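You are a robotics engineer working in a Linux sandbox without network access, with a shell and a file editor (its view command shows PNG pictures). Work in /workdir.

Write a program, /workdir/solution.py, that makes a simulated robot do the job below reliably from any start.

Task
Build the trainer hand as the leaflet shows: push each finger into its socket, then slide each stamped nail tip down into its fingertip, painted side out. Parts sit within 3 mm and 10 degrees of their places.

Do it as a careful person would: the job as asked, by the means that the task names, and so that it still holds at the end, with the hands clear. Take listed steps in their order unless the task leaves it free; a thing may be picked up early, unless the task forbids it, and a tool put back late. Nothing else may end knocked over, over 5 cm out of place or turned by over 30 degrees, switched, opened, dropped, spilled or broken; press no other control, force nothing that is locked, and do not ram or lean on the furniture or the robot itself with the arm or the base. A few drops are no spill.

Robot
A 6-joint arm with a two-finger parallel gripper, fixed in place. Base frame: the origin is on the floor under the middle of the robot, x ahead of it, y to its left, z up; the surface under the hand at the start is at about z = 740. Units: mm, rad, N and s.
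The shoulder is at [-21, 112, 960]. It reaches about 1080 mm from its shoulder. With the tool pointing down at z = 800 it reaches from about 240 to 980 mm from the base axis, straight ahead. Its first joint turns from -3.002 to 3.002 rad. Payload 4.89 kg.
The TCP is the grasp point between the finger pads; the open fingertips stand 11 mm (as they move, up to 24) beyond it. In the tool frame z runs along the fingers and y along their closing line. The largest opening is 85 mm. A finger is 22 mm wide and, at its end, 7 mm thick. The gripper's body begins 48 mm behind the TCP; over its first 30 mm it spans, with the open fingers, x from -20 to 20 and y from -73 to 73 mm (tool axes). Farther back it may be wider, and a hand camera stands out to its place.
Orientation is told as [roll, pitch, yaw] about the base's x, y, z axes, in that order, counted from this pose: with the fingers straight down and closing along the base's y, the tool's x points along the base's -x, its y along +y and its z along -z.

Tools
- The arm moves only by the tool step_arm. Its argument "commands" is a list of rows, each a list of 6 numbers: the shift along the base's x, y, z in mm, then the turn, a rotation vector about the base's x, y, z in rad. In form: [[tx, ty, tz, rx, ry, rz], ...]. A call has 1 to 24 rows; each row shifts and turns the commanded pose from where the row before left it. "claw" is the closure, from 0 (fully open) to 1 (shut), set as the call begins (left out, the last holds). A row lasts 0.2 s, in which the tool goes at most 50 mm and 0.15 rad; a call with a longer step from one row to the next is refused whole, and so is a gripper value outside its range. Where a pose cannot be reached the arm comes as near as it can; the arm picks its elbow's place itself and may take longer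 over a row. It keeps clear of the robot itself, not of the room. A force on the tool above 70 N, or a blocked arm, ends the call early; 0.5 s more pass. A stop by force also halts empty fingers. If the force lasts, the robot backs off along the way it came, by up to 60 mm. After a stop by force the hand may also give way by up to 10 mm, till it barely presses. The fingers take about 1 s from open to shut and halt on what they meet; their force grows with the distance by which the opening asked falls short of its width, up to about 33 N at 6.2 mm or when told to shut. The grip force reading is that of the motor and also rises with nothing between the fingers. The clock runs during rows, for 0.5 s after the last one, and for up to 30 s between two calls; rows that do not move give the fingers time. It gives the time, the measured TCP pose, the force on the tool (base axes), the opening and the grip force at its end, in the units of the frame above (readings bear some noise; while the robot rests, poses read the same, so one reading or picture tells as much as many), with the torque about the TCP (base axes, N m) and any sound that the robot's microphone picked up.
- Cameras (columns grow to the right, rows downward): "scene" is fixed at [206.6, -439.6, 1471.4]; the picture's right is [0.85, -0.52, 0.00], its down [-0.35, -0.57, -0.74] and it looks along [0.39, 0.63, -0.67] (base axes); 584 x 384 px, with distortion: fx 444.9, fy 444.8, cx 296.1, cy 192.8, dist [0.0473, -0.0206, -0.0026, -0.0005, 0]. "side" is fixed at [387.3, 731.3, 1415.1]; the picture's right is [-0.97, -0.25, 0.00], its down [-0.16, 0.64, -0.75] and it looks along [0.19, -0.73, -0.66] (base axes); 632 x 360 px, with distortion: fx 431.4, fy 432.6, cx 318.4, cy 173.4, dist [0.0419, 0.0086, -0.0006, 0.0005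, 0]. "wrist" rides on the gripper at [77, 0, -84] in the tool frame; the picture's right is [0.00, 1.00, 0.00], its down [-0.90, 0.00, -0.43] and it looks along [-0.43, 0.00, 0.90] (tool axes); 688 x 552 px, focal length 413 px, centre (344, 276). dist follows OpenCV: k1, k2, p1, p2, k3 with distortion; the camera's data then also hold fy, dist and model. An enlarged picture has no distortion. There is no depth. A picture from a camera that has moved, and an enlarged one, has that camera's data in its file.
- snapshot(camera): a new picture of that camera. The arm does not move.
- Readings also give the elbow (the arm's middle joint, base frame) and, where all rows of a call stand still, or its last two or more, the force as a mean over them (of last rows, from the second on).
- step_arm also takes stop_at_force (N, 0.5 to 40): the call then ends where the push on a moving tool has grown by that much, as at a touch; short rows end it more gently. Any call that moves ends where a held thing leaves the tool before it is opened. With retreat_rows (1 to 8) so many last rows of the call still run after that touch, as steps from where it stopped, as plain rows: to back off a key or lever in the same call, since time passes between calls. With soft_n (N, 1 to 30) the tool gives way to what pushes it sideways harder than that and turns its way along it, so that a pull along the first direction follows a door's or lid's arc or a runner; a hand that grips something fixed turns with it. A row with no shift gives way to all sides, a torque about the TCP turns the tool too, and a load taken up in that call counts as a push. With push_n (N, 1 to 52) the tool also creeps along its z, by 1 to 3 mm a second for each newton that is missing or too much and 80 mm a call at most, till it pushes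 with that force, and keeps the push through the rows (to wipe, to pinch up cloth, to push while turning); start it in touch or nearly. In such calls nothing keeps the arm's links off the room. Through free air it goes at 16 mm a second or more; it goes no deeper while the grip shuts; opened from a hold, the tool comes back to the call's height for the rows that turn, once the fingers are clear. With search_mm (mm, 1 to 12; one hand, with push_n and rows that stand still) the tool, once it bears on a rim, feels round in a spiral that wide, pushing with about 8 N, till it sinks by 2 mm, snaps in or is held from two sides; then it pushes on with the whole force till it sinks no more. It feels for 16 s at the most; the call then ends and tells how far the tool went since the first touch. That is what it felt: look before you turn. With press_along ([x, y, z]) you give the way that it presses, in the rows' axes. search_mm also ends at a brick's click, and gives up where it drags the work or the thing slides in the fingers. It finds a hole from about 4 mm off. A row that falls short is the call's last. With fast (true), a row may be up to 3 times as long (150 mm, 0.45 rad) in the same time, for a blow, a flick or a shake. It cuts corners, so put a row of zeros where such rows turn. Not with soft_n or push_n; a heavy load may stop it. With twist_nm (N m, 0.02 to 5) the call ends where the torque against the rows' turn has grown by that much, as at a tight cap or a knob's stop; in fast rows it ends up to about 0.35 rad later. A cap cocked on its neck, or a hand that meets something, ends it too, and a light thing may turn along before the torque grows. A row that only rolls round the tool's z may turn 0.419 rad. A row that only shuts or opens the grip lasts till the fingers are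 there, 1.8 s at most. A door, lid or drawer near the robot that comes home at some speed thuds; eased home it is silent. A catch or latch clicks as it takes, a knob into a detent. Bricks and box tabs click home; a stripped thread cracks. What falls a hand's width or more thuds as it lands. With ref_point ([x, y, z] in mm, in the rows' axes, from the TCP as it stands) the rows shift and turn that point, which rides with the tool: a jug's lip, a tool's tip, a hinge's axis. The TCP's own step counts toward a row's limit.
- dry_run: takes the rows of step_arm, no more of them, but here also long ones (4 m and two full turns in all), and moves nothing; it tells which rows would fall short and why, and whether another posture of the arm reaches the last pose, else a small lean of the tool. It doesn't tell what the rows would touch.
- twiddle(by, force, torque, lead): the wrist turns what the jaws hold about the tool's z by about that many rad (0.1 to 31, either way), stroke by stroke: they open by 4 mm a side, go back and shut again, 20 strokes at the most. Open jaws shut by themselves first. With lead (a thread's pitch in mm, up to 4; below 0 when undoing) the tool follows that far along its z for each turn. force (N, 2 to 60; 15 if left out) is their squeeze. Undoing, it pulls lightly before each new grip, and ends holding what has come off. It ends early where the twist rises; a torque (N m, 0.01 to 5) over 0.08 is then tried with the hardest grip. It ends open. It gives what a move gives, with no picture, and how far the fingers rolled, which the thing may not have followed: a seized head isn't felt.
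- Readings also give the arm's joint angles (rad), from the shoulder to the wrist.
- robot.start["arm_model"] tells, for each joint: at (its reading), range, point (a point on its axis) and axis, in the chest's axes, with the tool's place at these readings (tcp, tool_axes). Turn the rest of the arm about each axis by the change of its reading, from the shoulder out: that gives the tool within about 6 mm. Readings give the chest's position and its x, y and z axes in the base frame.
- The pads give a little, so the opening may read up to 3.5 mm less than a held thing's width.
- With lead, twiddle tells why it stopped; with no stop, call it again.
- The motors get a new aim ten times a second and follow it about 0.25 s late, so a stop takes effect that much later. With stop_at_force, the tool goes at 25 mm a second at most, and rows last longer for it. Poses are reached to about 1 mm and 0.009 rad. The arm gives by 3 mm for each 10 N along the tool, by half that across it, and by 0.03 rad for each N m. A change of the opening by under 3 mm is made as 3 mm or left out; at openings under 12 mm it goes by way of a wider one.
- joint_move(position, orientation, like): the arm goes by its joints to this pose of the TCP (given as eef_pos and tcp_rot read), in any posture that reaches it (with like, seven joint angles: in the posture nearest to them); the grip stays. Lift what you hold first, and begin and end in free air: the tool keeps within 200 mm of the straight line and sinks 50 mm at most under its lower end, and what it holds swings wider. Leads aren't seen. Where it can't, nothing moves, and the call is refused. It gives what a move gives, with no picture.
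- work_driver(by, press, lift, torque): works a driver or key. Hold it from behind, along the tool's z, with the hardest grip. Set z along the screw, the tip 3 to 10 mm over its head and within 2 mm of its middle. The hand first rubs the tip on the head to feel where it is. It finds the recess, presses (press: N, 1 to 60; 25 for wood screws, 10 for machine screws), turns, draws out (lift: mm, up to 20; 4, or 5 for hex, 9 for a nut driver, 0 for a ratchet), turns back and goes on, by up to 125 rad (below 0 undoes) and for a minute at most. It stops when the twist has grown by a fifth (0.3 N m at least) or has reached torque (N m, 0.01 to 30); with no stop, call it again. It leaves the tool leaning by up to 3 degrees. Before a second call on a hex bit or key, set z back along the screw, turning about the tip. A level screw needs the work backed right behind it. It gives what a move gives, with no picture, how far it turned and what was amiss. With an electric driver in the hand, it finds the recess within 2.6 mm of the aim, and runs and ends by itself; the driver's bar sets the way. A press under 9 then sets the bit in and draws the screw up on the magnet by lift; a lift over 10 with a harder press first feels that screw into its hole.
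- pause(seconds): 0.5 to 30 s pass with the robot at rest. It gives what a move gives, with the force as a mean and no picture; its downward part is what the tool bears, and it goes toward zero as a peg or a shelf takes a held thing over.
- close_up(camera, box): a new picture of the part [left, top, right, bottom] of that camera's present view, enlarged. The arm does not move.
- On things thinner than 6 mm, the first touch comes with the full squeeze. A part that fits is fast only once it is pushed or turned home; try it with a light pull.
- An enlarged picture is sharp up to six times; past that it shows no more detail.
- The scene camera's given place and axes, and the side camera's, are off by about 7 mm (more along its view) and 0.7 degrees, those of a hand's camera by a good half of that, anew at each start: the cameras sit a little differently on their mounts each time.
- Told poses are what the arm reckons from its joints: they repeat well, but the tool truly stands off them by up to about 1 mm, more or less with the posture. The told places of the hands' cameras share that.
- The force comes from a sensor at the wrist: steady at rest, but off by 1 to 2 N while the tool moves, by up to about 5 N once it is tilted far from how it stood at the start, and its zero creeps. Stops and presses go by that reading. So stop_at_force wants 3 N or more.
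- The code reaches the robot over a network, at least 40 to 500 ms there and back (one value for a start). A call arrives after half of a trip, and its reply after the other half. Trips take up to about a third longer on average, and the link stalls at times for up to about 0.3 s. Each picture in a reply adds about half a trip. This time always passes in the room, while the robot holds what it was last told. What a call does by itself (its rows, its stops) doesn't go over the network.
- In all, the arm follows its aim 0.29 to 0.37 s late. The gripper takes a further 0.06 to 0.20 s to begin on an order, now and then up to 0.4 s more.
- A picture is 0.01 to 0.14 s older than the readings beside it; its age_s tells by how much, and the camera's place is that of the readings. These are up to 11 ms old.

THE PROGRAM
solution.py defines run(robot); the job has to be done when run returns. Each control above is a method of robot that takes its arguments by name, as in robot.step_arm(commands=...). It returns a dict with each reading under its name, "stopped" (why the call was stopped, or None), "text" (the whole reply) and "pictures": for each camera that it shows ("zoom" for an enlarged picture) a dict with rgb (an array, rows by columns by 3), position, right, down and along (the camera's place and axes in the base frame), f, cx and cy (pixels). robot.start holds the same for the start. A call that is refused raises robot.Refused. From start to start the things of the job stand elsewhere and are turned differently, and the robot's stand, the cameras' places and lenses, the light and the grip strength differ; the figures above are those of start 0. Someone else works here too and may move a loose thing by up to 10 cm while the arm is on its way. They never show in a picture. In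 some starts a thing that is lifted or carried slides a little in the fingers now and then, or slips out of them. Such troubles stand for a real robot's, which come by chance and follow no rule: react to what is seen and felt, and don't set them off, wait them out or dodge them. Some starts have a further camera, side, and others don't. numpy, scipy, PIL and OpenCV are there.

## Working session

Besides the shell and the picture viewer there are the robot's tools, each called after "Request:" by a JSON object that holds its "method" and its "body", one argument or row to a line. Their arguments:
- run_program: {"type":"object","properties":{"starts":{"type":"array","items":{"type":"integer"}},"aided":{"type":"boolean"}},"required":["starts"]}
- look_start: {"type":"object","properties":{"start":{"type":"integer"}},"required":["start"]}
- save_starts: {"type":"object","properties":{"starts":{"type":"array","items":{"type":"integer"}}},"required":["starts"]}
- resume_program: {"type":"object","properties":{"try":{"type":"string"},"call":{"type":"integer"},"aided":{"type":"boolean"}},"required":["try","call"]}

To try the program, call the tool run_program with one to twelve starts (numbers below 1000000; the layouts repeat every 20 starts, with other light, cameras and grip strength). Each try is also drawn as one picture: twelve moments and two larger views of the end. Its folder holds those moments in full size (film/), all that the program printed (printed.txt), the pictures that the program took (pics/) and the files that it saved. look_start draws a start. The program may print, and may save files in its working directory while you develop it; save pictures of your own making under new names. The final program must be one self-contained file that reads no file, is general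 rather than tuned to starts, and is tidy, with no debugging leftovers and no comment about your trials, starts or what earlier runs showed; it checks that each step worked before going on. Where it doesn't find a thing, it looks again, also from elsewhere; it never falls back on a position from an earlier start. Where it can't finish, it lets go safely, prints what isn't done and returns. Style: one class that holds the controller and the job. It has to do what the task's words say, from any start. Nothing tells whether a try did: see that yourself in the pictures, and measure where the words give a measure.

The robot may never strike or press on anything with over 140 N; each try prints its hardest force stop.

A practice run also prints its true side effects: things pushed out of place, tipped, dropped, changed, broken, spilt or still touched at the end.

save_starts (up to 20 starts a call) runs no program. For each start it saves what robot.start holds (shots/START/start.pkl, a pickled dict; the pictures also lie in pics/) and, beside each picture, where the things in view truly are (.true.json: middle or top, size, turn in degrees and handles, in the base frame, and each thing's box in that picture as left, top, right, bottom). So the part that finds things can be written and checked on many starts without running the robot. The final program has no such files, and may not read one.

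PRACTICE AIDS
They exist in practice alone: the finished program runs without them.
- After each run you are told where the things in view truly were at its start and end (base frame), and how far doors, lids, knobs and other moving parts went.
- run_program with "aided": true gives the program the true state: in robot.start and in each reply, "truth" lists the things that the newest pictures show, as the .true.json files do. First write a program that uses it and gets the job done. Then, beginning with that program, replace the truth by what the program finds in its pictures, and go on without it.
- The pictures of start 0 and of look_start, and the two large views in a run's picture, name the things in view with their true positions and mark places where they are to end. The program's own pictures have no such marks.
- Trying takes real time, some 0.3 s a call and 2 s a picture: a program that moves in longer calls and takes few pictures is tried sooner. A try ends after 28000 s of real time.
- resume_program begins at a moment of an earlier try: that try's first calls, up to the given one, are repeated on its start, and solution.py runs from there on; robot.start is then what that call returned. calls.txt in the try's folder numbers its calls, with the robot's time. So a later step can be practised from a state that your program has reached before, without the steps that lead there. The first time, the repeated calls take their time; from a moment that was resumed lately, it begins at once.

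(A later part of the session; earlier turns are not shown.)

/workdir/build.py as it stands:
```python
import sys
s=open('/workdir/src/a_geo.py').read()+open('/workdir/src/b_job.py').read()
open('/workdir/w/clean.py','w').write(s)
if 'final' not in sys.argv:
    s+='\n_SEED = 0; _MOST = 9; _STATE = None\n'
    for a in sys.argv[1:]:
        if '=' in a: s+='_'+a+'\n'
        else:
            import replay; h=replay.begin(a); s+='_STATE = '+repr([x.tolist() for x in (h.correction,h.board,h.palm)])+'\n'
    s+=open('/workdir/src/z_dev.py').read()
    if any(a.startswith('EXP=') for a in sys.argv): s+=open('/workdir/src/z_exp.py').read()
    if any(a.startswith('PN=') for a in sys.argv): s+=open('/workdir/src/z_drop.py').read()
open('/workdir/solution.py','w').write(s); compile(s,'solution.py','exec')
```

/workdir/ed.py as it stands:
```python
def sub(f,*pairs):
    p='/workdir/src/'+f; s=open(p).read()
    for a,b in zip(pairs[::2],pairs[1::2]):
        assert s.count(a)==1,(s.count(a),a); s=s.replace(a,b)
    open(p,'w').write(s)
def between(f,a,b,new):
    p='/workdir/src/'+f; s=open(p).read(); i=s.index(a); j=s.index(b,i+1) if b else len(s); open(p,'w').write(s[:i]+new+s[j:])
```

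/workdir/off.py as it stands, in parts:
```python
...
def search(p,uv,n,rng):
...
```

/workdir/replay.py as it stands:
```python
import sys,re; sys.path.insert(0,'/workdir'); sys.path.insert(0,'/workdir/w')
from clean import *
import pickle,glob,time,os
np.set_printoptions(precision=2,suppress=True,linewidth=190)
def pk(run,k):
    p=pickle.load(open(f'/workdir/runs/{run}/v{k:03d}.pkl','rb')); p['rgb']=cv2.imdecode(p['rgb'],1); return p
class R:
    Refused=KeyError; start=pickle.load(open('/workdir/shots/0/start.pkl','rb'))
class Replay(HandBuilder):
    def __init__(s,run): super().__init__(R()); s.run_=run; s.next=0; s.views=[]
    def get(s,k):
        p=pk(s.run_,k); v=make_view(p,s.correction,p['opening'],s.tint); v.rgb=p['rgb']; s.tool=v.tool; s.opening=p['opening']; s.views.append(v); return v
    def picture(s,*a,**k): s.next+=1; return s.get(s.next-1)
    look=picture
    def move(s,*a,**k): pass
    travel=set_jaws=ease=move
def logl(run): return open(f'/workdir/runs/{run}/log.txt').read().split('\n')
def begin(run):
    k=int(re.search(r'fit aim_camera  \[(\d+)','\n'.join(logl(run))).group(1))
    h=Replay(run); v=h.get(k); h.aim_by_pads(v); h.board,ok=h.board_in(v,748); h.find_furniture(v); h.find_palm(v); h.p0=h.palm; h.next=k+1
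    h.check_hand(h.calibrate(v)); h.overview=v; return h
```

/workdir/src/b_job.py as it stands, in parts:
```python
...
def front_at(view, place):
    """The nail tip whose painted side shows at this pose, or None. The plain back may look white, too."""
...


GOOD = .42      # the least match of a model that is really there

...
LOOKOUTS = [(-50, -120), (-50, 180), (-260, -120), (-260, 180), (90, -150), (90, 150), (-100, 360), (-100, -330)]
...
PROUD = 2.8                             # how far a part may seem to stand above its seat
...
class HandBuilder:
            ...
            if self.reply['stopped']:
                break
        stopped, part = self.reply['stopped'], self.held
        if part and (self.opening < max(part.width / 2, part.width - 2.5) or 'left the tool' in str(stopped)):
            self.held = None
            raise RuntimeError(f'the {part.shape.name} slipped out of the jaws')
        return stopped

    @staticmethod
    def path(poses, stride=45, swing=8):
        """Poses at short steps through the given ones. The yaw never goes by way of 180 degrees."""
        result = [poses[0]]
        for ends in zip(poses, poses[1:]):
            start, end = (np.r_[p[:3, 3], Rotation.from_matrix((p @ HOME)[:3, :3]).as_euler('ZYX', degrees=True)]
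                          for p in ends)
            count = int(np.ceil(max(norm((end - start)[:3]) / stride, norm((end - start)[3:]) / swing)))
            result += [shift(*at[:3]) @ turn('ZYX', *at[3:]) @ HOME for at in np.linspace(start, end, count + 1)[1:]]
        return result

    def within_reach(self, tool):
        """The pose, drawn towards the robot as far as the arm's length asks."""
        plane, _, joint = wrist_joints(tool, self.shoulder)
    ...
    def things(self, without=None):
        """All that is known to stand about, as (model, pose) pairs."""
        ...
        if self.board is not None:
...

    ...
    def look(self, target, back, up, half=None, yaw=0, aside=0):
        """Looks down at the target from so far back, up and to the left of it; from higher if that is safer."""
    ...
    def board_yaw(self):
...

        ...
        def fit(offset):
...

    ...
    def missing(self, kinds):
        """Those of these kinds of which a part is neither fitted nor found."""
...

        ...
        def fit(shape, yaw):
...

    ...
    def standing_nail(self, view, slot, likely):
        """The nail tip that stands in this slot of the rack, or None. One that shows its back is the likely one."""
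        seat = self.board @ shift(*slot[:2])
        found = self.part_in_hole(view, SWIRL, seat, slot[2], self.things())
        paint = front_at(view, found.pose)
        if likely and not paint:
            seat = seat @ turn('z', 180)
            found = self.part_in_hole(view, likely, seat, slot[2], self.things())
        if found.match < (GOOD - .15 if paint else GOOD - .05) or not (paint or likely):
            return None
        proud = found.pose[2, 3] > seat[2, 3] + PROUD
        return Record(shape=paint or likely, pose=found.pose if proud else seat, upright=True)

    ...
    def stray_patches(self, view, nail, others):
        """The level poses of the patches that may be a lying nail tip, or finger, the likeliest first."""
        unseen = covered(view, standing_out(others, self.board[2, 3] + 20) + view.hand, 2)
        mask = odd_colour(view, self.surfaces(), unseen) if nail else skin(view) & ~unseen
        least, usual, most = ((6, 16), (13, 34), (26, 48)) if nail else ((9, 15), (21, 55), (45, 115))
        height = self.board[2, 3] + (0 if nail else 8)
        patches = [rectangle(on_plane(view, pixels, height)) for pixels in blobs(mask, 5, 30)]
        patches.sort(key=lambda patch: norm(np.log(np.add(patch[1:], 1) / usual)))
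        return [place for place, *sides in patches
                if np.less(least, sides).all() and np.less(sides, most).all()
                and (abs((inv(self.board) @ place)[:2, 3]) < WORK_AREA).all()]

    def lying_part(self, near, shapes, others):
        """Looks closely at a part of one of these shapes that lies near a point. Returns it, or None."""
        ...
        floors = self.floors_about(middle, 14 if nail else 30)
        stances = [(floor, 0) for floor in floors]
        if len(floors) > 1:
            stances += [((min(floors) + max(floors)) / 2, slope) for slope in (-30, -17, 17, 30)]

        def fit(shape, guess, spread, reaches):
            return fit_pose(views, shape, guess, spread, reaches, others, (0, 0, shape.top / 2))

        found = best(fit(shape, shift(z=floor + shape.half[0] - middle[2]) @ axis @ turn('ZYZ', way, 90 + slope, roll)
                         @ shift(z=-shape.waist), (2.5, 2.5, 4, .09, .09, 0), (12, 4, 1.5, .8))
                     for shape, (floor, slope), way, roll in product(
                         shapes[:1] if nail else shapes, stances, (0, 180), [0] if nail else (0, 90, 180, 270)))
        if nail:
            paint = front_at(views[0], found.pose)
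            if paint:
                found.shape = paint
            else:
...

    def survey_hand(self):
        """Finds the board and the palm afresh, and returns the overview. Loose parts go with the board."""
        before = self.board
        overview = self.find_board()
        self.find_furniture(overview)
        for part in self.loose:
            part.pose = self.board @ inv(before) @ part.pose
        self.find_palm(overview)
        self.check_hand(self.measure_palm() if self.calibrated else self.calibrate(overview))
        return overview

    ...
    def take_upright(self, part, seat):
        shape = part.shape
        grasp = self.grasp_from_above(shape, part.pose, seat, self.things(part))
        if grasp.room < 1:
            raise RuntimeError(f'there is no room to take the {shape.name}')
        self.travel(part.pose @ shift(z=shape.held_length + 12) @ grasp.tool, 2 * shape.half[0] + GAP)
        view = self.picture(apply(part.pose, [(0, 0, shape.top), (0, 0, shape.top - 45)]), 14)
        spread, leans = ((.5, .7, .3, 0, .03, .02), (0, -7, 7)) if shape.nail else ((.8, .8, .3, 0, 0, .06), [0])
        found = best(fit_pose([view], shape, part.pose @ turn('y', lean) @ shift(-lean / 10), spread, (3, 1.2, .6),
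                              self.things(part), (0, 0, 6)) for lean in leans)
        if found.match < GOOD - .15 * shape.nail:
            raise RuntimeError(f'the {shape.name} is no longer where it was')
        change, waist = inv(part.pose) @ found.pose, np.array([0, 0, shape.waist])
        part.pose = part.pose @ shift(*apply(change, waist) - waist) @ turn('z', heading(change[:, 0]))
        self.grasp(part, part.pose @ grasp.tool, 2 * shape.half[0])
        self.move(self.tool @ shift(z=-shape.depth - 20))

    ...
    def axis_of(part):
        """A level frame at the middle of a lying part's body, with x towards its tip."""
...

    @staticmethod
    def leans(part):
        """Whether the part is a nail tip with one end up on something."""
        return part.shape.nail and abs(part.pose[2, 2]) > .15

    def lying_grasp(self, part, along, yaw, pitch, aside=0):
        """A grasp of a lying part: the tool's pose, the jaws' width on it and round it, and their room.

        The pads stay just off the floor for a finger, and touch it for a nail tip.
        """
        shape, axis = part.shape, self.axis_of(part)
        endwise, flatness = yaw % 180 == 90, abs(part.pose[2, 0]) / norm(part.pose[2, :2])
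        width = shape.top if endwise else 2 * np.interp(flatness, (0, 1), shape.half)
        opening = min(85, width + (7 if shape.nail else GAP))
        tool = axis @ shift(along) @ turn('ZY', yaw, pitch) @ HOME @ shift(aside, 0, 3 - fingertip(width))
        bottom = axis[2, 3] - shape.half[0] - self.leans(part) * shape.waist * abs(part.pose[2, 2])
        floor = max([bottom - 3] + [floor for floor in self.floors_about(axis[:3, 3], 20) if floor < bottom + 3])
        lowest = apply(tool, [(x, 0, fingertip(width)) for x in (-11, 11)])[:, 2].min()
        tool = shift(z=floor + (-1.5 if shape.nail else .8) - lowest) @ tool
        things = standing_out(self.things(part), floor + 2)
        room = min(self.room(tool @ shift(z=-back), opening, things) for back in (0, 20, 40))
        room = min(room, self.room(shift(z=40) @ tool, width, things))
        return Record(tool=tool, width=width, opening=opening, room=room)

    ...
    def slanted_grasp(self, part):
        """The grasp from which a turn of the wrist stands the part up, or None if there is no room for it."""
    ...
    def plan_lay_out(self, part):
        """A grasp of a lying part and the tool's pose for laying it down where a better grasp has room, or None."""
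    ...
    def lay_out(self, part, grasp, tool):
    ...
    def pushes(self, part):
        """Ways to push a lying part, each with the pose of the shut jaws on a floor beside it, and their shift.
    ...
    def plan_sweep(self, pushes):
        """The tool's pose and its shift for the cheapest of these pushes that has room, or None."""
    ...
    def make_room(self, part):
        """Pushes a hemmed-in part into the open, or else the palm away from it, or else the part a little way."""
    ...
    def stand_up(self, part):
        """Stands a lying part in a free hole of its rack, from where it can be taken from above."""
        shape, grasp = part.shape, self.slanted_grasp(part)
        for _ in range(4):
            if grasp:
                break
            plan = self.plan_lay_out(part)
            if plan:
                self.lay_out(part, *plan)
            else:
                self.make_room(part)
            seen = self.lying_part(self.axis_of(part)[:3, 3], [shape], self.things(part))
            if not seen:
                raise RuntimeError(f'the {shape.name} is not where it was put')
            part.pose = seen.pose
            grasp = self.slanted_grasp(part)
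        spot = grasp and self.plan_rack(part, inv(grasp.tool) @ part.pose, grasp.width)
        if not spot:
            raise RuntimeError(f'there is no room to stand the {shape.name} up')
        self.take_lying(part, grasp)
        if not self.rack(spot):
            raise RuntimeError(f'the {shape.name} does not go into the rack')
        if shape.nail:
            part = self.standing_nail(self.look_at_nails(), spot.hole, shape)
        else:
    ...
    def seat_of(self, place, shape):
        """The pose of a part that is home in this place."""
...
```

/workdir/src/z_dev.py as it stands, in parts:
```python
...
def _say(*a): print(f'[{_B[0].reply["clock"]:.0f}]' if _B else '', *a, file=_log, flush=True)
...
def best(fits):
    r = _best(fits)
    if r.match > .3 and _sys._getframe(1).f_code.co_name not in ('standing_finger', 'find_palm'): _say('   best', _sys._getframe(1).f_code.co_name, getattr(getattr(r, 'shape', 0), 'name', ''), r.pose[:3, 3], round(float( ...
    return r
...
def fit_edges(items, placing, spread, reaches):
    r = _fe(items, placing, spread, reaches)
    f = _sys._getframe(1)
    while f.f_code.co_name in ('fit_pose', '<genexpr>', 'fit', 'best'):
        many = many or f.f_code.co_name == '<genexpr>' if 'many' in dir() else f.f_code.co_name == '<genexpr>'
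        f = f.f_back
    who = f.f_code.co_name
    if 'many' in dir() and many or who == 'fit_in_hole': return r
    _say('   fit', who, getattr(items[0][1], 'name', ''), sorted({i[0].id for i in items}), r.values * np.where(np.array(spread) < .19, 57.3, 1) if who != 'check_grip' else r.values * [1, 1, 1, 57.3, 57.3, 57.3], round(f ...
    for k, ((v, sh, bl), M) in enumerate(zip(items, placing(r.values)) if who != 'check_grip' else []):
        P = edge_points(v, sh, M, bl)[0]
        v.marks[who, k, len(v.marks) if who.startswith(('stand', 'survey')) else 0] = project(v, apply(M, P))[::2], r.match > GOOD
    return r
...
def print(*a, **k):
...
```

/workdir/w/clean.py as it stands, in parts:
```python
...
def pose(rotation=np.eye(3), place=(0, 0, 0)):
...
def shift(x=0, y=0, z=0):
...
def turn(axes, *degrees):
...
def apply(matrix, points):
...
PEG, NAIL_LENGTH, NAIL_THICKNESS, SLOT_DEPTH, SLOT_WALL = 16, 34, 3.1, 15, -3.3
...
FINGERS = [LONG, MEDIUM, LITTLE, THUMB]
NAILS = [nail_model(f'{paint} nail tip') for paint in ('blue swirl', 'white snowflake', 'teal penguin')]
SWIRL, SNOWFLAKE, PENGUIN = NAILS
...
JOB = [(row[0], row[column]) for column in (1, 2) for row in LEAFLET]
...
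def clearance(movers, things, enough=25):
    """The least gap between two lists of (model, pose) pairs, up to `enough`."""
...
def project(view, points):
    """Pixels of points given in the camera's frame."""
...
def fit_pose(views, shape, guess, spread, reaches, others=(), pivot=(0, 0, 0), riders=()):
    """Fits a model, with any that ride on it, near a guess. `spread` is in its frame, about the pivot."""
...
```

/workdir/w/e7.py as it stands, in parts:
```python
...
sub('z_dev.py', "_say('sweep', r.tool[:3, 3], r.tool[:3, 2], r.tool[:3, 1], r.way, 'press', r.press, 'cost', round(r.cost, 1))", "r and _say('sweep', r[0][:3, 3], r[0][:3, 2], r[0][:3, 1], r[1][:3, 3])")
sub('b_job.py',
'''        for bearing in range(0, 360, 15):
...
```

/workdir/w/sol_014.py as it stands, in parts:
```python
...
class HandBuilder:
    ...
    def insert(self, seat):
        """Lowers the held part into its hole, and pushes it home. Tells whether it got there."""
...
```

```bash
cd /workdir; python - <<'E'
from ed import *
sub('b_job.py', """        proud = found.pose[2, 3] > seat[2, 3] + PROUD
        return Record(shape=paint or likely, pose=found.pose if proud else seat, upright=True)""",
"""        home = found.pose[2, 3] < seat[2, 3] + PROUD and abs(found.pose[:, 2] @ seat[:, 1]) < .08
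        return Record(shape=paint or likely, pose=seat if home else found.pose, upright=True)""")
E
for r in 85 86; do echo $r; grep '!!\|survey \|picture' runs/048_start$r/log.txt | cut -c1-170 | tac | awk '/DROP|missed/{c++} c<1' | tac | head -16; done
```

```text
85
[585] !! Setback: slip
[591] picture 53 look [ 622.34   80.23 1153.25]
[593] picture 54 look [ 593.56   87.89 1027.67]
[597] picture 55 look [ 484.61 -114.36  928.44]
[609] picture 56 look [ 672.94  -39.53 1062.73]
[612] picture 57 look [ 672.29  260.89 1062.48]
[615] picture 58 look [ 462.55  -39.34 1063.14]
[618] picture 59 look [ 462.62  259.91 1062.92]
[622] picture 60 look [ 811.97  -69.15 1062.67]
[626] picture 61 look [ 813.08  230.64 1063.31]
[629] picture 62 look [ 621.49  440.16 1062.59]
[634] picture 63 look [ 623.57 -249.54 1063.57]
[634] survey [645.68  80.58 747.54] 0.1 [646.52  75.13 747.16] -0.3 [] missing ['blue s']
[634] !! Setback: no blue swirl nail tip is to be seen
[638] picture 64 look [ 623.17   80.68 1153.25]
[640] picture 65 look [ 592.98   87.3  1027.87]
86
[680] picture 69 look [ 721.23   78.52 1153.61]
[682] picture 70 look [ 691.79   84.25 1028.75]
[686] picture 71 look [ 584.02 -117.04  929.21]
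[697] picture 72 look [ 754.65 -101.12  893.34]
[700] picture 73 look [ 771.49  -42.35 1063.57]
[703] picture 74 look [ 771.02  257.91 1063.76]
[706] picture 75 look [ 561.3   -41.54 1063.7 ]
[709] picture 76 look [ 560.73  257.89 1063.84]
[713] picture 77 look [ 884.3   -64.46 1063.98]
[716] picture 78 look [ 856.71  222.67 1063.8 ]
[719] picture 79 look [ 720.2   438.09 1063.7 ]
[724] picture 80 look [ 722.06 -251.74 1064.06]
[724] survey [744.32  78.1  748.37] 0.1 [744.69  73.43 748.41] 0.5 [] missing ['blue s']
[724] !! Setback: no blue swirl nail tip is to be seen
[728] picture 81 look [ 721.38   79.24 1153.39]
[730] picture 82 look [ 691.25   84.33 1028.65]
```

```bash
cd /workdir; python - <<'E'
import cv2,numpy as np
from replay import *
def crop(run,k,pt,half=45):
    h=begin(run); v=h.get(k); c=project(v,apply(inv(v.pose),[apply(h.board,pt)]))[0]; r=half*v.focal/norm(v.pose[:3,3]-apply(h.board,pt))
    M=np.array([[200/r,0,200-c[0]*200/r],[0,200/r,200-c[1]*200/r]]); return cv2.warpAffine(v.rgb[:,:,::-1],M,(400,400),flags=cv2.INTER_CUBIC)
a=[crop('048_start85',k,(-5,-190,5),110) for k in (56,60,63)]
b=[crop('048_start86',k,(-5,-190,5),110) for k in (71,72,73)]
cv2.imwrite('/workdir/w/m.png',np.vstack([np.hstack(a),np.hstack(b)]))
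E
```

```text
(no output)
```

View /workdir/w/m.png

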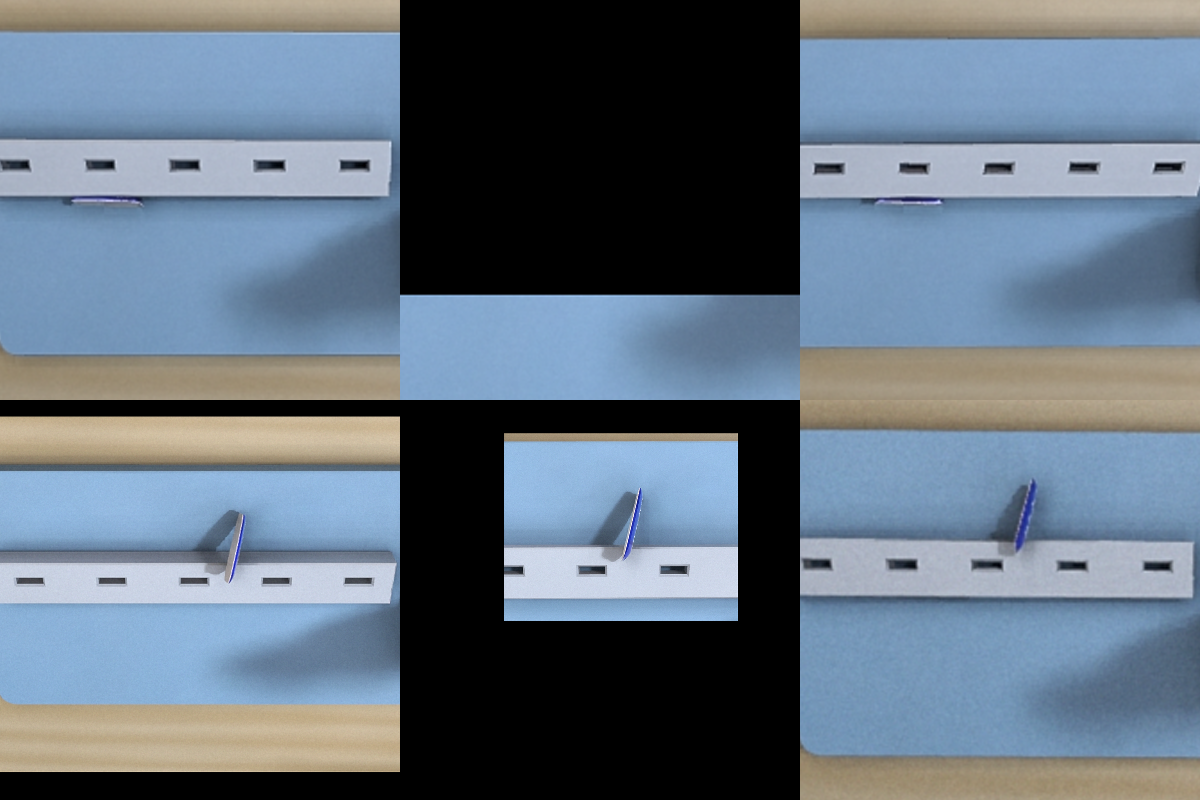

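```bash
cd /workdir; python - <<'E'
from ed import *
sub('b_job.py', "((6, 16), (13, 34), (26, 48)) if nail", "((2.2, 16), (13, 34), (26, 48)) if nail")
between('b_job.py', "        found = best(fit(shape, shift(z=floor + shape.half[0] - middle[2])", "    def survey_hand(self):", '''        def search(rolls, play=0):
            fits = []
            for shape, (floor, slope), way, roll in product(shapes[:1] if nail else shapes, stances, (0, 180), rolls):
                height = floor + norm(turn('z', roll)[0, :2] * shape.half)
                guess = shift(z=height - middle[2]) @ axis @ turn('ZYZ', way, 90 + slope, roll) @ shift(z=-shape.waist)
                fits.append(fit(shape, guess, (2.5, 2.5, 4, .09, .09, play), (12, 4, 1.5, .8)))
            return best(fits)

        found = search([0] if nail else (0, 90, 180, 270))
        if nail and found.match < GOOD + .25:
            found = best([found, search((-90, -60, 60, 90), .12)])
        if nail and not on_edge(found):
            paint = front_at(views[0], found.pose)
            if paint:
                found.shape = paint
            else:
                found.pose = found.pose @ shift(NAIL_THICKNESS * .6) @ turn('z', 180)
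        found = fit(found.shape, found.pose, (1, 1, 1, .03, .03, 0 if nail else .1), (3, 1.5, .8))
        if found.match > GOOD + .05 and any(found.shape is shape for shape in shapes):
            hover = np.clip(clearance([(found.shape, found.pose)], others), -4, 4)
            return Record(shape=found.shape, pose=shift(z=-hover) @ found.pose, upright=False)
        return None

    def search_views(self, overview):
        """Pictures of the table from one place after another, and at last enlarged ones along the board."""
        yield overview
        for spot in LOOKOUTS:
            yield self.look(apply(self.board, (*spot, 0)), 0, 400, yaw=self.board_yaw())
        for y in (-130, -250, 0, 130, 250):
            yield self.look(apply(self.board, (-10, y, 0)), 10, 330, 90, self.board_yaw())

    def survey_strays(self, overview):
        """Searches the table for the parts that are not in their racks."""
        examined, views = [], self.search_views(overview)
        while self.missing(FINGERS + NAILS) and (view := next(views, None)):
            for kinds in (FINGERS, NAILS):
                for patch in self.stray_patches(view, kinds is NAILS, self.things())[:3]:
                    if self.missing(kinds) and all(norm(patch[:3, 3] - spot) > 6 for spot in examined):
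                        examined.append(patch[:3, 3])
                        part = self.lying_part(patch[:3, 3], self.missing(kinds), self.things())
                        self.loose += [part] if part else []

''')
sub('b_job.py', '''    @staticmethod
    def leans(part):
        """Whether the part is a nail tip with one end up on something."""
        return part.shape.nail and abs(part.pose[2, 2]) > .15

''', '',
'''GOOD = .42 ''', '''def leans(part):
    """Whether a lying part is a nail tip with one end up on something."""
    return part.shape.nail and abs(part.pose[2, 2]) > .15


def on_edge(part):
    """Whether a lying part is a nail tip that rests on one of its sides."""
    return part.shape.nail and abs(part.pose[2, 1]) > .6


GOOD = .42 ''',
"spread, leans = ((.5, .7, .3, 0, .03, .02), (0, -7, 7))", "spread, tilts = ((.5, .7, .3, 0, .03, .02), (0, -7, 7))",
"""part.pose @ turn('y', lean) @ shift(-lean / 10), spread, (3, 1.2, .6),
                              self.things(part), (0, 0, 6)) for lean in leans)""",
"""part.pose @ turn('y', tilt) @ shift(-tilt / 10), spread, (3, 1.2, .6),
                              self.things(part), (0, 0, 6)) for tilt in tilts)""")
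s=open('src/b_job.py').read().replace('self.leans(part)','leans(part)'); open('src/b_job.py','w').write(s)
between('b_job.py', "        shape, grasp = part.shape, self.slanted_grasp(part)\n", "        spot = grasp and", '''        shape = part.shape
        for _ in range(6):
            grasp = not on_edge(part) and self.slanted_grasp(part)
            if grasp:
                break
            plan = not on_edge(part) and self.plan_lay_out(part)
            if plan:
                self.lay_out(part, *plan)
            else:
                self.make_room(part)
            seen = self.lying_part(self.axis_of(part)[:3, 3], [shape], self.things(part))
            if not seen:
                raise RuntimeError(f'the {shape.name} is not where it was put')
            part.pose = seen.pose
''')
sub('z_dev.py', "not in ('standing_finger', 'find_palm'): _say('   best', _sys._getframe(1).f_code.co_name, getattr(getattr(r, 'shape', 0), 'name', ''), r.pose[:3, 3], round(float(r.match), 2))",
"not in ('standing_finger', 'find_palm'): _say('   best', _sys._getframe(1).f_code.co_name, getattr(getattr(r, 'shape', 0), 'name', ''), r.pose[:3, 3], round(float(r.match), 2), r.pose[2, :3], round(r.support))",
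"or who == 'fit_in_hole': return r", "or who in ('fit_in_hole', 'search', '<listcomp>'): return r")
E
python build.py 048_start85 SEED=9; python --version
```

```text
Python 3.13.15
```

Request:
{"method": "resume_program", "body": {
  "try": "048_start85",
  "call": 309
}}

```text
start 85: the program ran to its end; ended at 1307 s after 274 calls; force stops 0; side effects: none; picture: runs/056_start85/film.png
truly, at the start (base frame, mm): trainer long finger middle [625.0, 364.0, 798.0], turned -76.0 degrees; trainer thumb middle [714.0, 306.0, 758.0], turned 136.0 degrees; trainer medium finger middle [625.0, 280.0, 791.0], turned -112.0 degrees; trainer little finger middle [625.0, 238.0, 784.0], turned -82.0 degrees; trainer medium finger middle [625.0, 196.0, 791.0], turned -65.0 degrees; blue swirl nail tip middle [623.0, -31.0, 765.0], turned -90.0 degrees; white snowflake nail tip middle [623.0, -73.0, 765.0], turned -90.0 degrees; blue swirl nail tip middle [623.0, -115.0, 765.0], turned -90.0 degrees; teal penguin nail tip middle [623.0, -157.0, 765.0], turned -90.0 degrees; blue swirl nail tip middle [623.0, -199.0, 765.0], turned -90.0 degrees; trainer palm middle [645.0, 81.0, 798.0], turned -90.0 degrees; blue parts board middle [645.0, 80.0, 752.0], turned -90.0 degrees; trainer hand leaflet middle [929.0, 170.0, 873.0], turned -79.0 degrees
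truly, at the end (base frame, mm): trainer long finger middle [646.0, 88.0, 882.0], turned -90.0 degrees; trainer thumb middle [646.0, 144.0, 829.0], turned -90.0 degrees; trainer medium finger middle [646.0, 62.0, 875.0], turned -90.0 degrees; trainer little finger middle [645.0, 37.0, 868.0], turned -90.0 degrees; trainer medium finger middle [646.0, 113.0, 875.0], turned -90.0 degrees; blue swirl nail tip middle [640.0, 113.0, 920.0], turned -90.0 degrees; white snowflake nail tip middle [640.0, 62.0, 920.0], turned -90.0 degrees; blue swirl nail tip middle [640.0, 87.0, 934.0], turned -90.0 degrees; teal penguin nail tip middle [640.0, 144.0, 862.0], turned -90.0 degrees; blue swirl nail tip middle [640.0, -157.0, 754.0], turned -2.0 degrees; trainer palm middle [645.0, 81.0, 798.0], turned -90.0 degrees; blue parts board middle [645.0, 80.0, 752.0], turned -90.0 degrees
Setback: there is no room to take the blue swirl nail tip
Not done: the blue swirl nail tip (little)
clock 1306.6 real 1965 cpu 443 pictures 132
```

```bash
cd /workdir; grep -v '   fit\|best fit_in\|   white' runs/056_start85/log.txt | cut -c1-190 | head -50; python build.py 048_start86 SEED=9
```

```text
[591] picture 0 look [ 624.02   79.63 1153.22]
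[593] picture 1 look [ 593.01   87.32 1027.51]
[598] picture 2 look [ 486.52 -113.97  928.32]
[611] picture 3 look [ 672.43  -39.16 1062.33]
[614] picture 4 look [616.45 165.72 967.97]
[617] picture 5 look [ 672.8   261.55 1063.31]
[620] picture 6 look [ 463.11  -39.15 1062.42]
[624] picture 7 look [ 462.17  261.09 1063.65]
[628] picture 8 look [ 813.52  -69.4  1062.51]
[631] picture 9 look [ 811.97  231.69 1063.05]
[634] picture 10 look [ 622.65  440.74 1063.14]
[639] picture 11 look [ 623.16 -249.29 1062.03]
[642] picture 12 look [702.29 -48.47 993.39]
[644] picture 13 look [ 702.99 -169.47  992.99]
[646] picture 14 look [ 693.17 -156.    893.87]
[648] picture 15 look [ 638.59 -247.07  882.67]
[648]    best search blue swirl nail tip [ 635.75 -140.47  748.41] 0.79 [-1. -0.  0.] 9
[648] survey [645.85  81.   747.54] 0.1 [646.29  74.83 747.29] -0.3 [('blue s', [-11.0, -238.0, 2.0], -92, 0, 1.0)] missing []
[648] !! Setback: there is no room to take the blue swirl nail tip
[656] picture 16 look [ 622.87   81.33 1153.25]
[659] picture 17 look [ 592.89   87.1  1027.31]
[663] picture 18 look [ 486.83 -114.32  928.31]
[677] picture 19 look [ 673.07  -38.62 1062.79]
[680] picture 20 look [615.78 165.02 967.99]
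[683] picture 21 look [ 673.45  261.25 1062.93]
[686] picture 22 look [ 462.49  -39.41 1063.36]
[689] picture 23 look [ 463.13  260.49 1062.75]
[693] picture 24 look [ 812.6   -67.9  1062.72]
[696] picture 25 look [ 812.38  230.93 1063.36]
[700] picture 26 look [ 622.99  440.37 1062.71]
[704] picture 27 look [ 623.36 -249.25 1062.95]
[708] picture 28 look [703.29 -48.63 992.71]
[710] picture 29 look [ 703.12 -168.91  993.02]
[712] picture 30 look [ 693.12 -156.46  893.32]
[714] picture 31 look [ 639.21 -246.98  882.91]
[714]    best search blue swirl nail tip [ 635.1  -172.55  748.5 ] 0.76 [-1.  0. -0.] 9
[718] picture 32 look [702.86  81.31 992.57]
[720] picture 33 look [684.39 128.3  942.99]
[723] picture 34 look [632.59 207.94 933.48]
[723]    best search blue swirl nail tip [639.17  97.82 766.2 ] 0.79 [-0.47 -0.88  0.07] 11
[723]    best lying_part blue swirl nail tip [639.17  97.82 766.2 ] 0.79 [-0.47 -0.88  0.07] 11
[723] survey [646.07  80.91 747.54] 0.1 [646.22  74.93 747.24] -0.1 [('blue s', [-4.0, 34.0, 24.0], 80, 4, -0.5)] missing []
[723] !! Setback: there is no room to take the blue swirl nail tip
[757] picture 35 look [ 623.35   80.66 1153.13]
[759] picture 36 look [ 592.92   87.85 1028.29]
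[764] picture 37 look [ 486.39 -114.5   928.14]
[778] picture 38 look [ 672.7   -39.53 1062.29]
[781] picture 39 look [ 672.17  260.67 1063.26]
[785] picture 40 look [ 462.56  -38.83 1062.69]
[788] picture 41 look [652.93  46.97 993.71]
```

Request:
{"method": "resume_program", "body": {
  "try": "048_start86",
  "call": 362
}}

```text
start 86: the program ran to its end; ended at 927 s after 131 calls; force stops 0; side effects: none; picture: runs/057_start86/film.png
truly, at the start (base frame, mm): trainer long finger middle [725.0, 364.0, 798.0], turned -76.0 degrees; trainer thumb middle [685.0, 344.0, 758.0], turned -31.0 degrees; trainer medium finger middle [725.0, 280.0, 791.0], turned -112.0 degrees; trainer little finger middle [725.0, 238.0, 784.0], turned -82.0 degrees; trainer medium finger middle [725.0, 196.0, 791.0], turned -65.0 degrees; blue swirl nail tip middle [723.0, -31.0, 765.0], turned -90.0 degrees; white snowflake nail tip middle [723.0, -73.0, 765.0], turned -90.0 degrees; blue swirl nail tip middle [723.0, -115.0, 765.0], turned -90.0 degrees; teal penguin nail tip middle [723.0, -157.0, 765.0], turned -90.0 degrees; blue swirl nail tip middle [723.0, -199.0, 765.0], turned -90.0 degrees; trainer palm middle [745.0, 81.0, 798.0], turned -90.0 degrees; blue parts board middle [745.0, 80.0, 752.0], turned -90.0 degrees
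truly, at the end (base frame, mm): trainer long finger middle [745.0, 88.0, 882.0], turned -90.0 degrees; trainer thumb middle [745.0, 144.0, 829.0], turned -90.0 degrees; trainer medium finger middle [745.0, 62.0, 875.0], turned -90.0 degrees; trainer little finger middle [745.0, 37.0, 868.0], turned -90.0 degrees; trainer medium finger middle [745.0, 114.0, 875.0], turned -90.0 degrees; blue swirl nail tip middle [739.0, 114.0, 920.0], turned -90.0 degrees; white snowflake nail tip middle [739.0, 62.0, 920.0], turned -90.0 degrees; blue swirl nail tip middle [739.0, 88.0, 934.0], turned -91.0 degrees; teal penguin nail tip middle [739.0, 144.0, 862.0], turned -90.0 degrees; blue swirl nail tip middle [740.0, 37.0, 906.0], turned -89.0 degrees; trainer palm middle [745.0, 81.0, 798.0], turned -90.0 degrees; blue parts board middle [745.0, 80.0, 752.0], turned -90.0 degrees; trainer hand leaflet middle [1012.0, 147.0, 873.0], turned -92.0 degrees
Setback: the blue swirl nail tip is not where it was put
Setback: the blue swirl nail tip slipped out of the jaws
clock 927.4 real 1160 cpu 47 pictures 29
```

```bash
cd /workdir; grep -v '   fit\|best fit_in\|   white' runs/057_start86/log.txt | cut -c1-190 | head -40
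```

```text
[680] picture 0 look [ 721.57   76.8  1153.35]
[682] picture 1 look [ 691.15   85.06 1029.16]
[686] picture 2 look [ 584.82 -117.98  929.02]
[697] picture 3 look [ 755.24 -101.31  893.95]
[699] picture 4 look [ 699.14 -185.23  883.35]
[699]    best search blue swirl nail tip [ 714.59 -103.74  768.58] 0.37 [-0.91 -0.   -0.41] -14
[699]    best search blue swirl nail tip [715.42 -99.19 768.13] 0.74 [-0.06  0.86 -0.51] 43
[699]    best lying_part blue swirl nail tip [715.42 -99.19 768.13] 0.74 [-0.06  0.86 -0.51] 43
[699] survey [744.36  77.69 748.37] 0.1 [744.32  73.44 748.47] 0.7 [('blue s', [-43.0, -173.0, 12.0], 165, -31, -0.1)] missing []
[699] sweep [713.69 -79.4  782.51] [ 0.  0. -1.] [0.5  0.87 0.  ] [-34.36 -59.7    0.  ]
[712]    feel 3.5 stopped in row 17: the force on the tool changed by as much as was asked; the commanded pose now lies on the row's line, as far along as the tool got [713.86 -79.15 783.27]
[716]    text [ 678.76 -139.65  783.17] [-0.4, -0.7, -0.1] None
[719] picture 5 look [ 718.34 -155.59  906.33]
[719] !! Setback: the blue swirl nail tip is not where it was put
[724] picture 6 look [ 721.72   77.91 1153.99]
[726] picture 7 look [ 691.12   84.25 1029.12]
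[730] picture 8 look [ 584.87 -117.73  928.69]
[742] picture 9 look [ 746.33 -114.55  894.12]
[744] picture 10 look [ 691.85 -204.33  883.54]
[744]    best search blue swirl nail tip [ 710.03 -121.42  749.87] 0.85 [-1.   -0.    0.01] 72
[744] survey [744.52  77.54 748.37] 0.1 [744.28  73.42 748.47] 0.7 [('blue s', [-50.0, -191.0, 2.0], 154, 1, -1.0)] missing []
[744] sweep [694.76 -95.29 771.51] [ 0.  0. -1.] [0.5  0.87 0.  ] [-24.86 -43.22   0.  ]
[756]    feel 3.5 stopped in row 18: the force on the tool changed by as much as was asked; the commanded pose now lies on the row's line, as far along as the tool got [694.38 -95.16 772.34]
[759]    text [ 669.68 -138.06  772.34] [-0.4, -0.4, 0.7] None
[763] picture 11 look [ 721.83 -156.99  895.42]
[765] picture 12 look [ 669.12 -243.45  883.94]
[765]    best search blue swirl nail tip [ 686.01 -161.67  749.52] 0.87 [-1.    0.    0.01] 75
[774] picture 13 take_lying [ 670.76 -153.61  809.62]
[780]    feel 3.5 None [ 671.41 -153.87  770.64] [-1.2, -0.3, 3.4] 40.8 foot 
[782] grasped blue swirl nail tip 34.1 34 [-0.35  1.3  -2.28]
[788] STOP stopped in row 17: the held thing left the tool; the commanded pose is now the measured on [663.91  86.53 859.44] 30.0 [-0.9, -0.6, 0.4]
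[788] !! Setback: the blue swirl nail tip slipped out of the jaws
[792] picture 14 look [ 721.71   77.89 1153.53]
[794] picture 15 look [ 691.64   85.05 1028.43]
[799] picture 16 look [ 584.38 -117.7   929.16]
[812] picture 17 look [694.95   9.75 893.37]
[814] picture 18 look [639.53 -80.47 884.25]
[814]    best search blue swirl nail tip [652.26  23.75 741.24] 0.77 [-1.   -0.    0.03] 50
[814] survey [744.16  77.96 748.37] 0.1 [744.04  73.44 748.55] 0.7 [('blue s', [-101.0, -69.0, -6.0], -121, 2, -1.0)] missing []
[821] picture 19 take_lying [637.01  12.9  801.15]
```

```bash
cd /workdir; python - <<'E'
from ed import *
sub('b_job.py', """            return best(fits)

        found = search([0] if nail else (0, 90, 180, 270))
        if nail and found.match < GOOD + .25:
            found = best([found, search((-90, -60, 60, 90), .12)])
""", """            return [fit for fit in fits if clearance([(fit.shape, shift(z=2.5) @ fit.pose)], others, 0) > -1.5]

        fits = search([0] if nail else (0, 90, 180, 270))
        if nail and all(fit.support < 30 for fit in fits):
            fits += search((-90, -60, 60, 90), .12)
        if not fits:
            return None
        found = best(fits)
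""")
E
python build.py; cat > w/t51.py <<'E'
import sys; sys.path.insert(0,'/workdir')
from replay import *
import clean
h=begin('048_start85'); h.run_='056_start85'; h.seated={}; h.loose=[]
for place,shape in JOB[:9]: h.seated[place,shape.nail]=shape,inv(h.palm)@h.seat_of(place,shape)
for k,near in ((14,(-5,-238,3)),(30,(-5,-238,3)),(33,(-4,34,12))):
    h.next=k; t=time.time(); h.views=[]
    p=h.lying_part(apply(h.board,near),[SWIRL],h.things())
    print(k,p and (apply(inv(h.board)@p.pose,(0,0,17)),p.pose[2,:3],on_edge(p)),round(time.time()-t))
    if p:
        f=fit_pose(h.views,SWIRL,p.pose,(.1,.1,.1,0,0,0),(.8,),h.things()); print(f.match,f.support)
        t=time.time(); h.reachable=lambda *a:True; P=list(h.pushes(p)); print(len(P),h.plan_sweep(q for q in P if q.frees),round(time.time()-t))
E
python w/t51.py
```

```text
14 (array([  -6.34, -238.07,    8.82]), array([-0.11,  0.98,  0.17]), np.True_) 2
0.6583184495627403 21.376344970247104
4500 (array([[  -0.  ,    1.  ,    0.  ,  622.39],
       [   1.  ,    0.  ,    0.  , -157.36],
       [   0.  ,    0.  ,   -1.  ,  781.68],
       [   0.  ,    0.  ,    0.  ,    1.  ]]), array([[ 1.  ,  0.  ,  0.  , 31.05],
       [ 0.  ,  1.  ,  0.  ,  0.04],
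       [ 0.  ,  0.  ,  1.  ,  0.  ],
       [ 0.  ,  0.  ,  0.  ,  1.  ]])) 2
30 (array([  -7.34, -237.47,    9.33]), array([ 0.17,  0.99, -0.01]), np.True_) 2
0.6788824164037555 20.25664336359838
4530 (array([[  -0.  ,    1.  ,    0.  ,  624.19],
       [   1.  ,    0.  ,    0.  , -157.39],
       [   0.  ,    0.  ,   -1.  ,  781.68],
       [   0.  ,    0.  ,    0.  ,    1.  ]]), array([[ 1.  ,  0.  ,  0.  , 28.84],
       [ 0.  ,  1.  ,  0.  ,  0.03],
       [ 0.  ,  0.  ,  1.  ,  0.  ],
       [ 0.  ,  0.  ,  0.  ,  1.  ]])) 2
33 None 1
```

```bash
cd /workdir; python build.py 048_start85 SEED=9
```

```text
(no output)
```

Request:
{"method": "resume_program", "body": {
  "try": "048_start85",
  "call": 309
}}

```text
start 85: the program ran to its end; ended at 796 s after 110 calls; force stops 0; side effects: none; picture: runs/058_start85/film.png
truly, at the start (base frame, mm): trainer long finger middle [625.0, 364.0, 798.0], turned -76.0 degrees; trainer thumb middle [714.0, 306.0, 758.0], turned 136.0 degrees; trainer medium finger middle [625.0, 280.0, 791.0], turned -112.0 degrees; trainer little finger middle [625.0, 238.0, 784.0], turned -82.0 degrees; trainer medium finger middle [625.0, 196.0, 791.0], turned -65.0 degrees; blue swirl nail tip middle [623.0, -31.0, 765.0], turned -90.0 degrees; white snowflake nail tip middle [623.0, -73.0, 765.0], turned -90.0 degrees; blue swirl nail tip middle [623.0, -115.0, 765.0], turned -90.0 degrees; teal penguin nail tip middle [623.0, -157.0, 765.0], turned -90.0 degrees; blue swirl nail tip middle [623.0, -199.0, 765.0], turned -90.0 degrees; trainer palm middle [645.0, 81.0, 798.0], turned -90.0 degrees; blue parts board middle [645.0, 80.0, 752.0], turned -90.0 degrees; trainer hand leaflet middle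 [929.0, 170.0, 873.0], turned -79.0 degrees
truly, at the end (base frame, mm): trainer long finger middle [646.0, 88.0, 882.0], turned -90.0 degrees; trainer thumb middle [646.0, 144.0, 829.0], turned -90.0 degrees; trainer medium finger middle [646.0, 62.0, 875.0], turned -90.0 degrees; trainer little finger middle [645.0, 37.0, 868.0], turned -90.0 degrees; trainer medium finger middle [646.0, 113.0, 875.0], turned -90.0 degrees; blue swirl nail tip middle [640.0, 113.0, 920.0], turned -90.0 degrees; white snowflake nail tip middle [640.0, 62.0, 920.0], turned -90.0 degrees; blue swirl nail tip middle [640.0, 87.0, 934.0], turned -90.0 degrees; teal penguin nail tip middle [640.0, 144.0, 862.0], turned -90.0 degrees; blue swirl nail tip middle [640.0, 36.0, 906.0], turned -91.0 degrees; trainer palm middle [645.0, 81.0, 798.0], turned -90.0 degrees; blue parts board middle [645.0, 80.0, 752.0], turned -90.0 degrees; trainer hand leaflet middle [929.0, 170.0, 873.0], turned -79.0 degrees
clock 795.9 real 311 cpu 26 pictures 28
```

```bash
cd /workdir; grep -v '   fit\|best fit_in\|   white\|picture' runs/058_start85/log.txt | cut -c1-170 | head -30
```

```text
[649]    best lying_part blue swirl nail tip [ 640.72 -174.16  752.59] 0.67 [-0.12  0.98  0.16] 22
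[649] survey [645.83  80.98 747.54] 0.1 [646.53  74.82 747.33] -0.2 [('blue s', [-6.0, -238.0, 8.0], 91, 9, -0.1)] missing []
[649] sweep [ 628.47 -156.99  781.68] [ 0.  0. -1.] [1. 0. 0.] [25.09  0.02  0.  ]
[664]    feel 3.5 stopped in row 17: the force on the tool changed by as much as was asked; the commanded pose now lies on the row's line, as far along as the tool got [ 
[666]    text [ 653.14 -157.43  782.51] [-1.0, 0.5, 0.7] None
[674]    best lying_part blue swirl nail tip [ 652.17 -140.2   749.16] 0.76 [-1.   -0.    0.03] 52
[687]    feel 3.5 stopped in row 21: the force on the tool changed by as much as was asked; the commanded pose now lies on the row's line, as far along as the tool got [ 
[689] grasped blue swirl nail tip 33.7 34 [-0.08 -0.84 -2.77]
[701]    feel 4 stopped in row 15: the force on the tool changed by as much as was asked; the commanded pose now lies on the row's line, as far along as the tool got [ 55
[711]    best lying_part blue swirl nail tip [ 540.87 -134.17  740.45] 0.86 [-0.95  0.    0.32] 73
[725]    feel 3.5 None [ 566.8  -133.7   766.58] [-1.4, 1.3, 0.1] 21.1 foot 
[732] grasped blue swirl nail tip 13.2 13.0 [-0.05  0.41  0.17]
[738]    grip  [-0.28  0.01 -0.3  -0.01 -0.01  0.  ]
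[746]    feel 4 stopped in row 10: the force on the tool changed by as much as was asked; the commanded pose now lies on the row's line, as far along as the tool got [609
[746] insert True [624.92 -73.28 747.62] [ 0.27 -0.32  3.69]
[762]    best take_upright blue swirl nail tip [623.82 -72.25 747.52] 0.59 [0.01 0.   1.  ] 5
[766]    feel 5 None [623.31 -72.42 790.1 ] [-1.1, 0.4, 0.5] 13.9 foot 
[768] grasped blue swirl nail tip 3.3 3.1 [ 0.17  0.3  -0.42]
[774]    grip  [ 0.1  -0.07  0.11  0.07 -0.1  -0.03]
[784]    feel 6 stopped in row 19: the force on the tool changed by as much as was asked; the commanded pose now lies on the row's line, as far along as the tool got [641
[784] insert True [640.83  36.83 888.32] [0.32 0.21 0.09]
[786]    feel 8 stopped in row 8: the force on the tool changed by as much as was asked; the commanded pose now lies on the row's line, as far along as the tool got [641.
[786] pushed [ 0.42  0.21 -0.01]
[790] == DONE little blue swirl nail tip
```

```bash
cd /workdir; python - <<'E'
from ed import *
sub('b_job.py', "        if found.match > GOOD + .05 and any(found.shape is shape for shape in shapes):", "        if found.match > GOOD + (.15 if on_edge(found) else .05) and any(found.shape is shape for shape in shapes):")
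E
cp src/b_job.py w/b_job_058.py; python build.py PN=.6 PF=.2 MOST=2; awk 'length>120' w/clean.py | head
```

```text
(no output)
```

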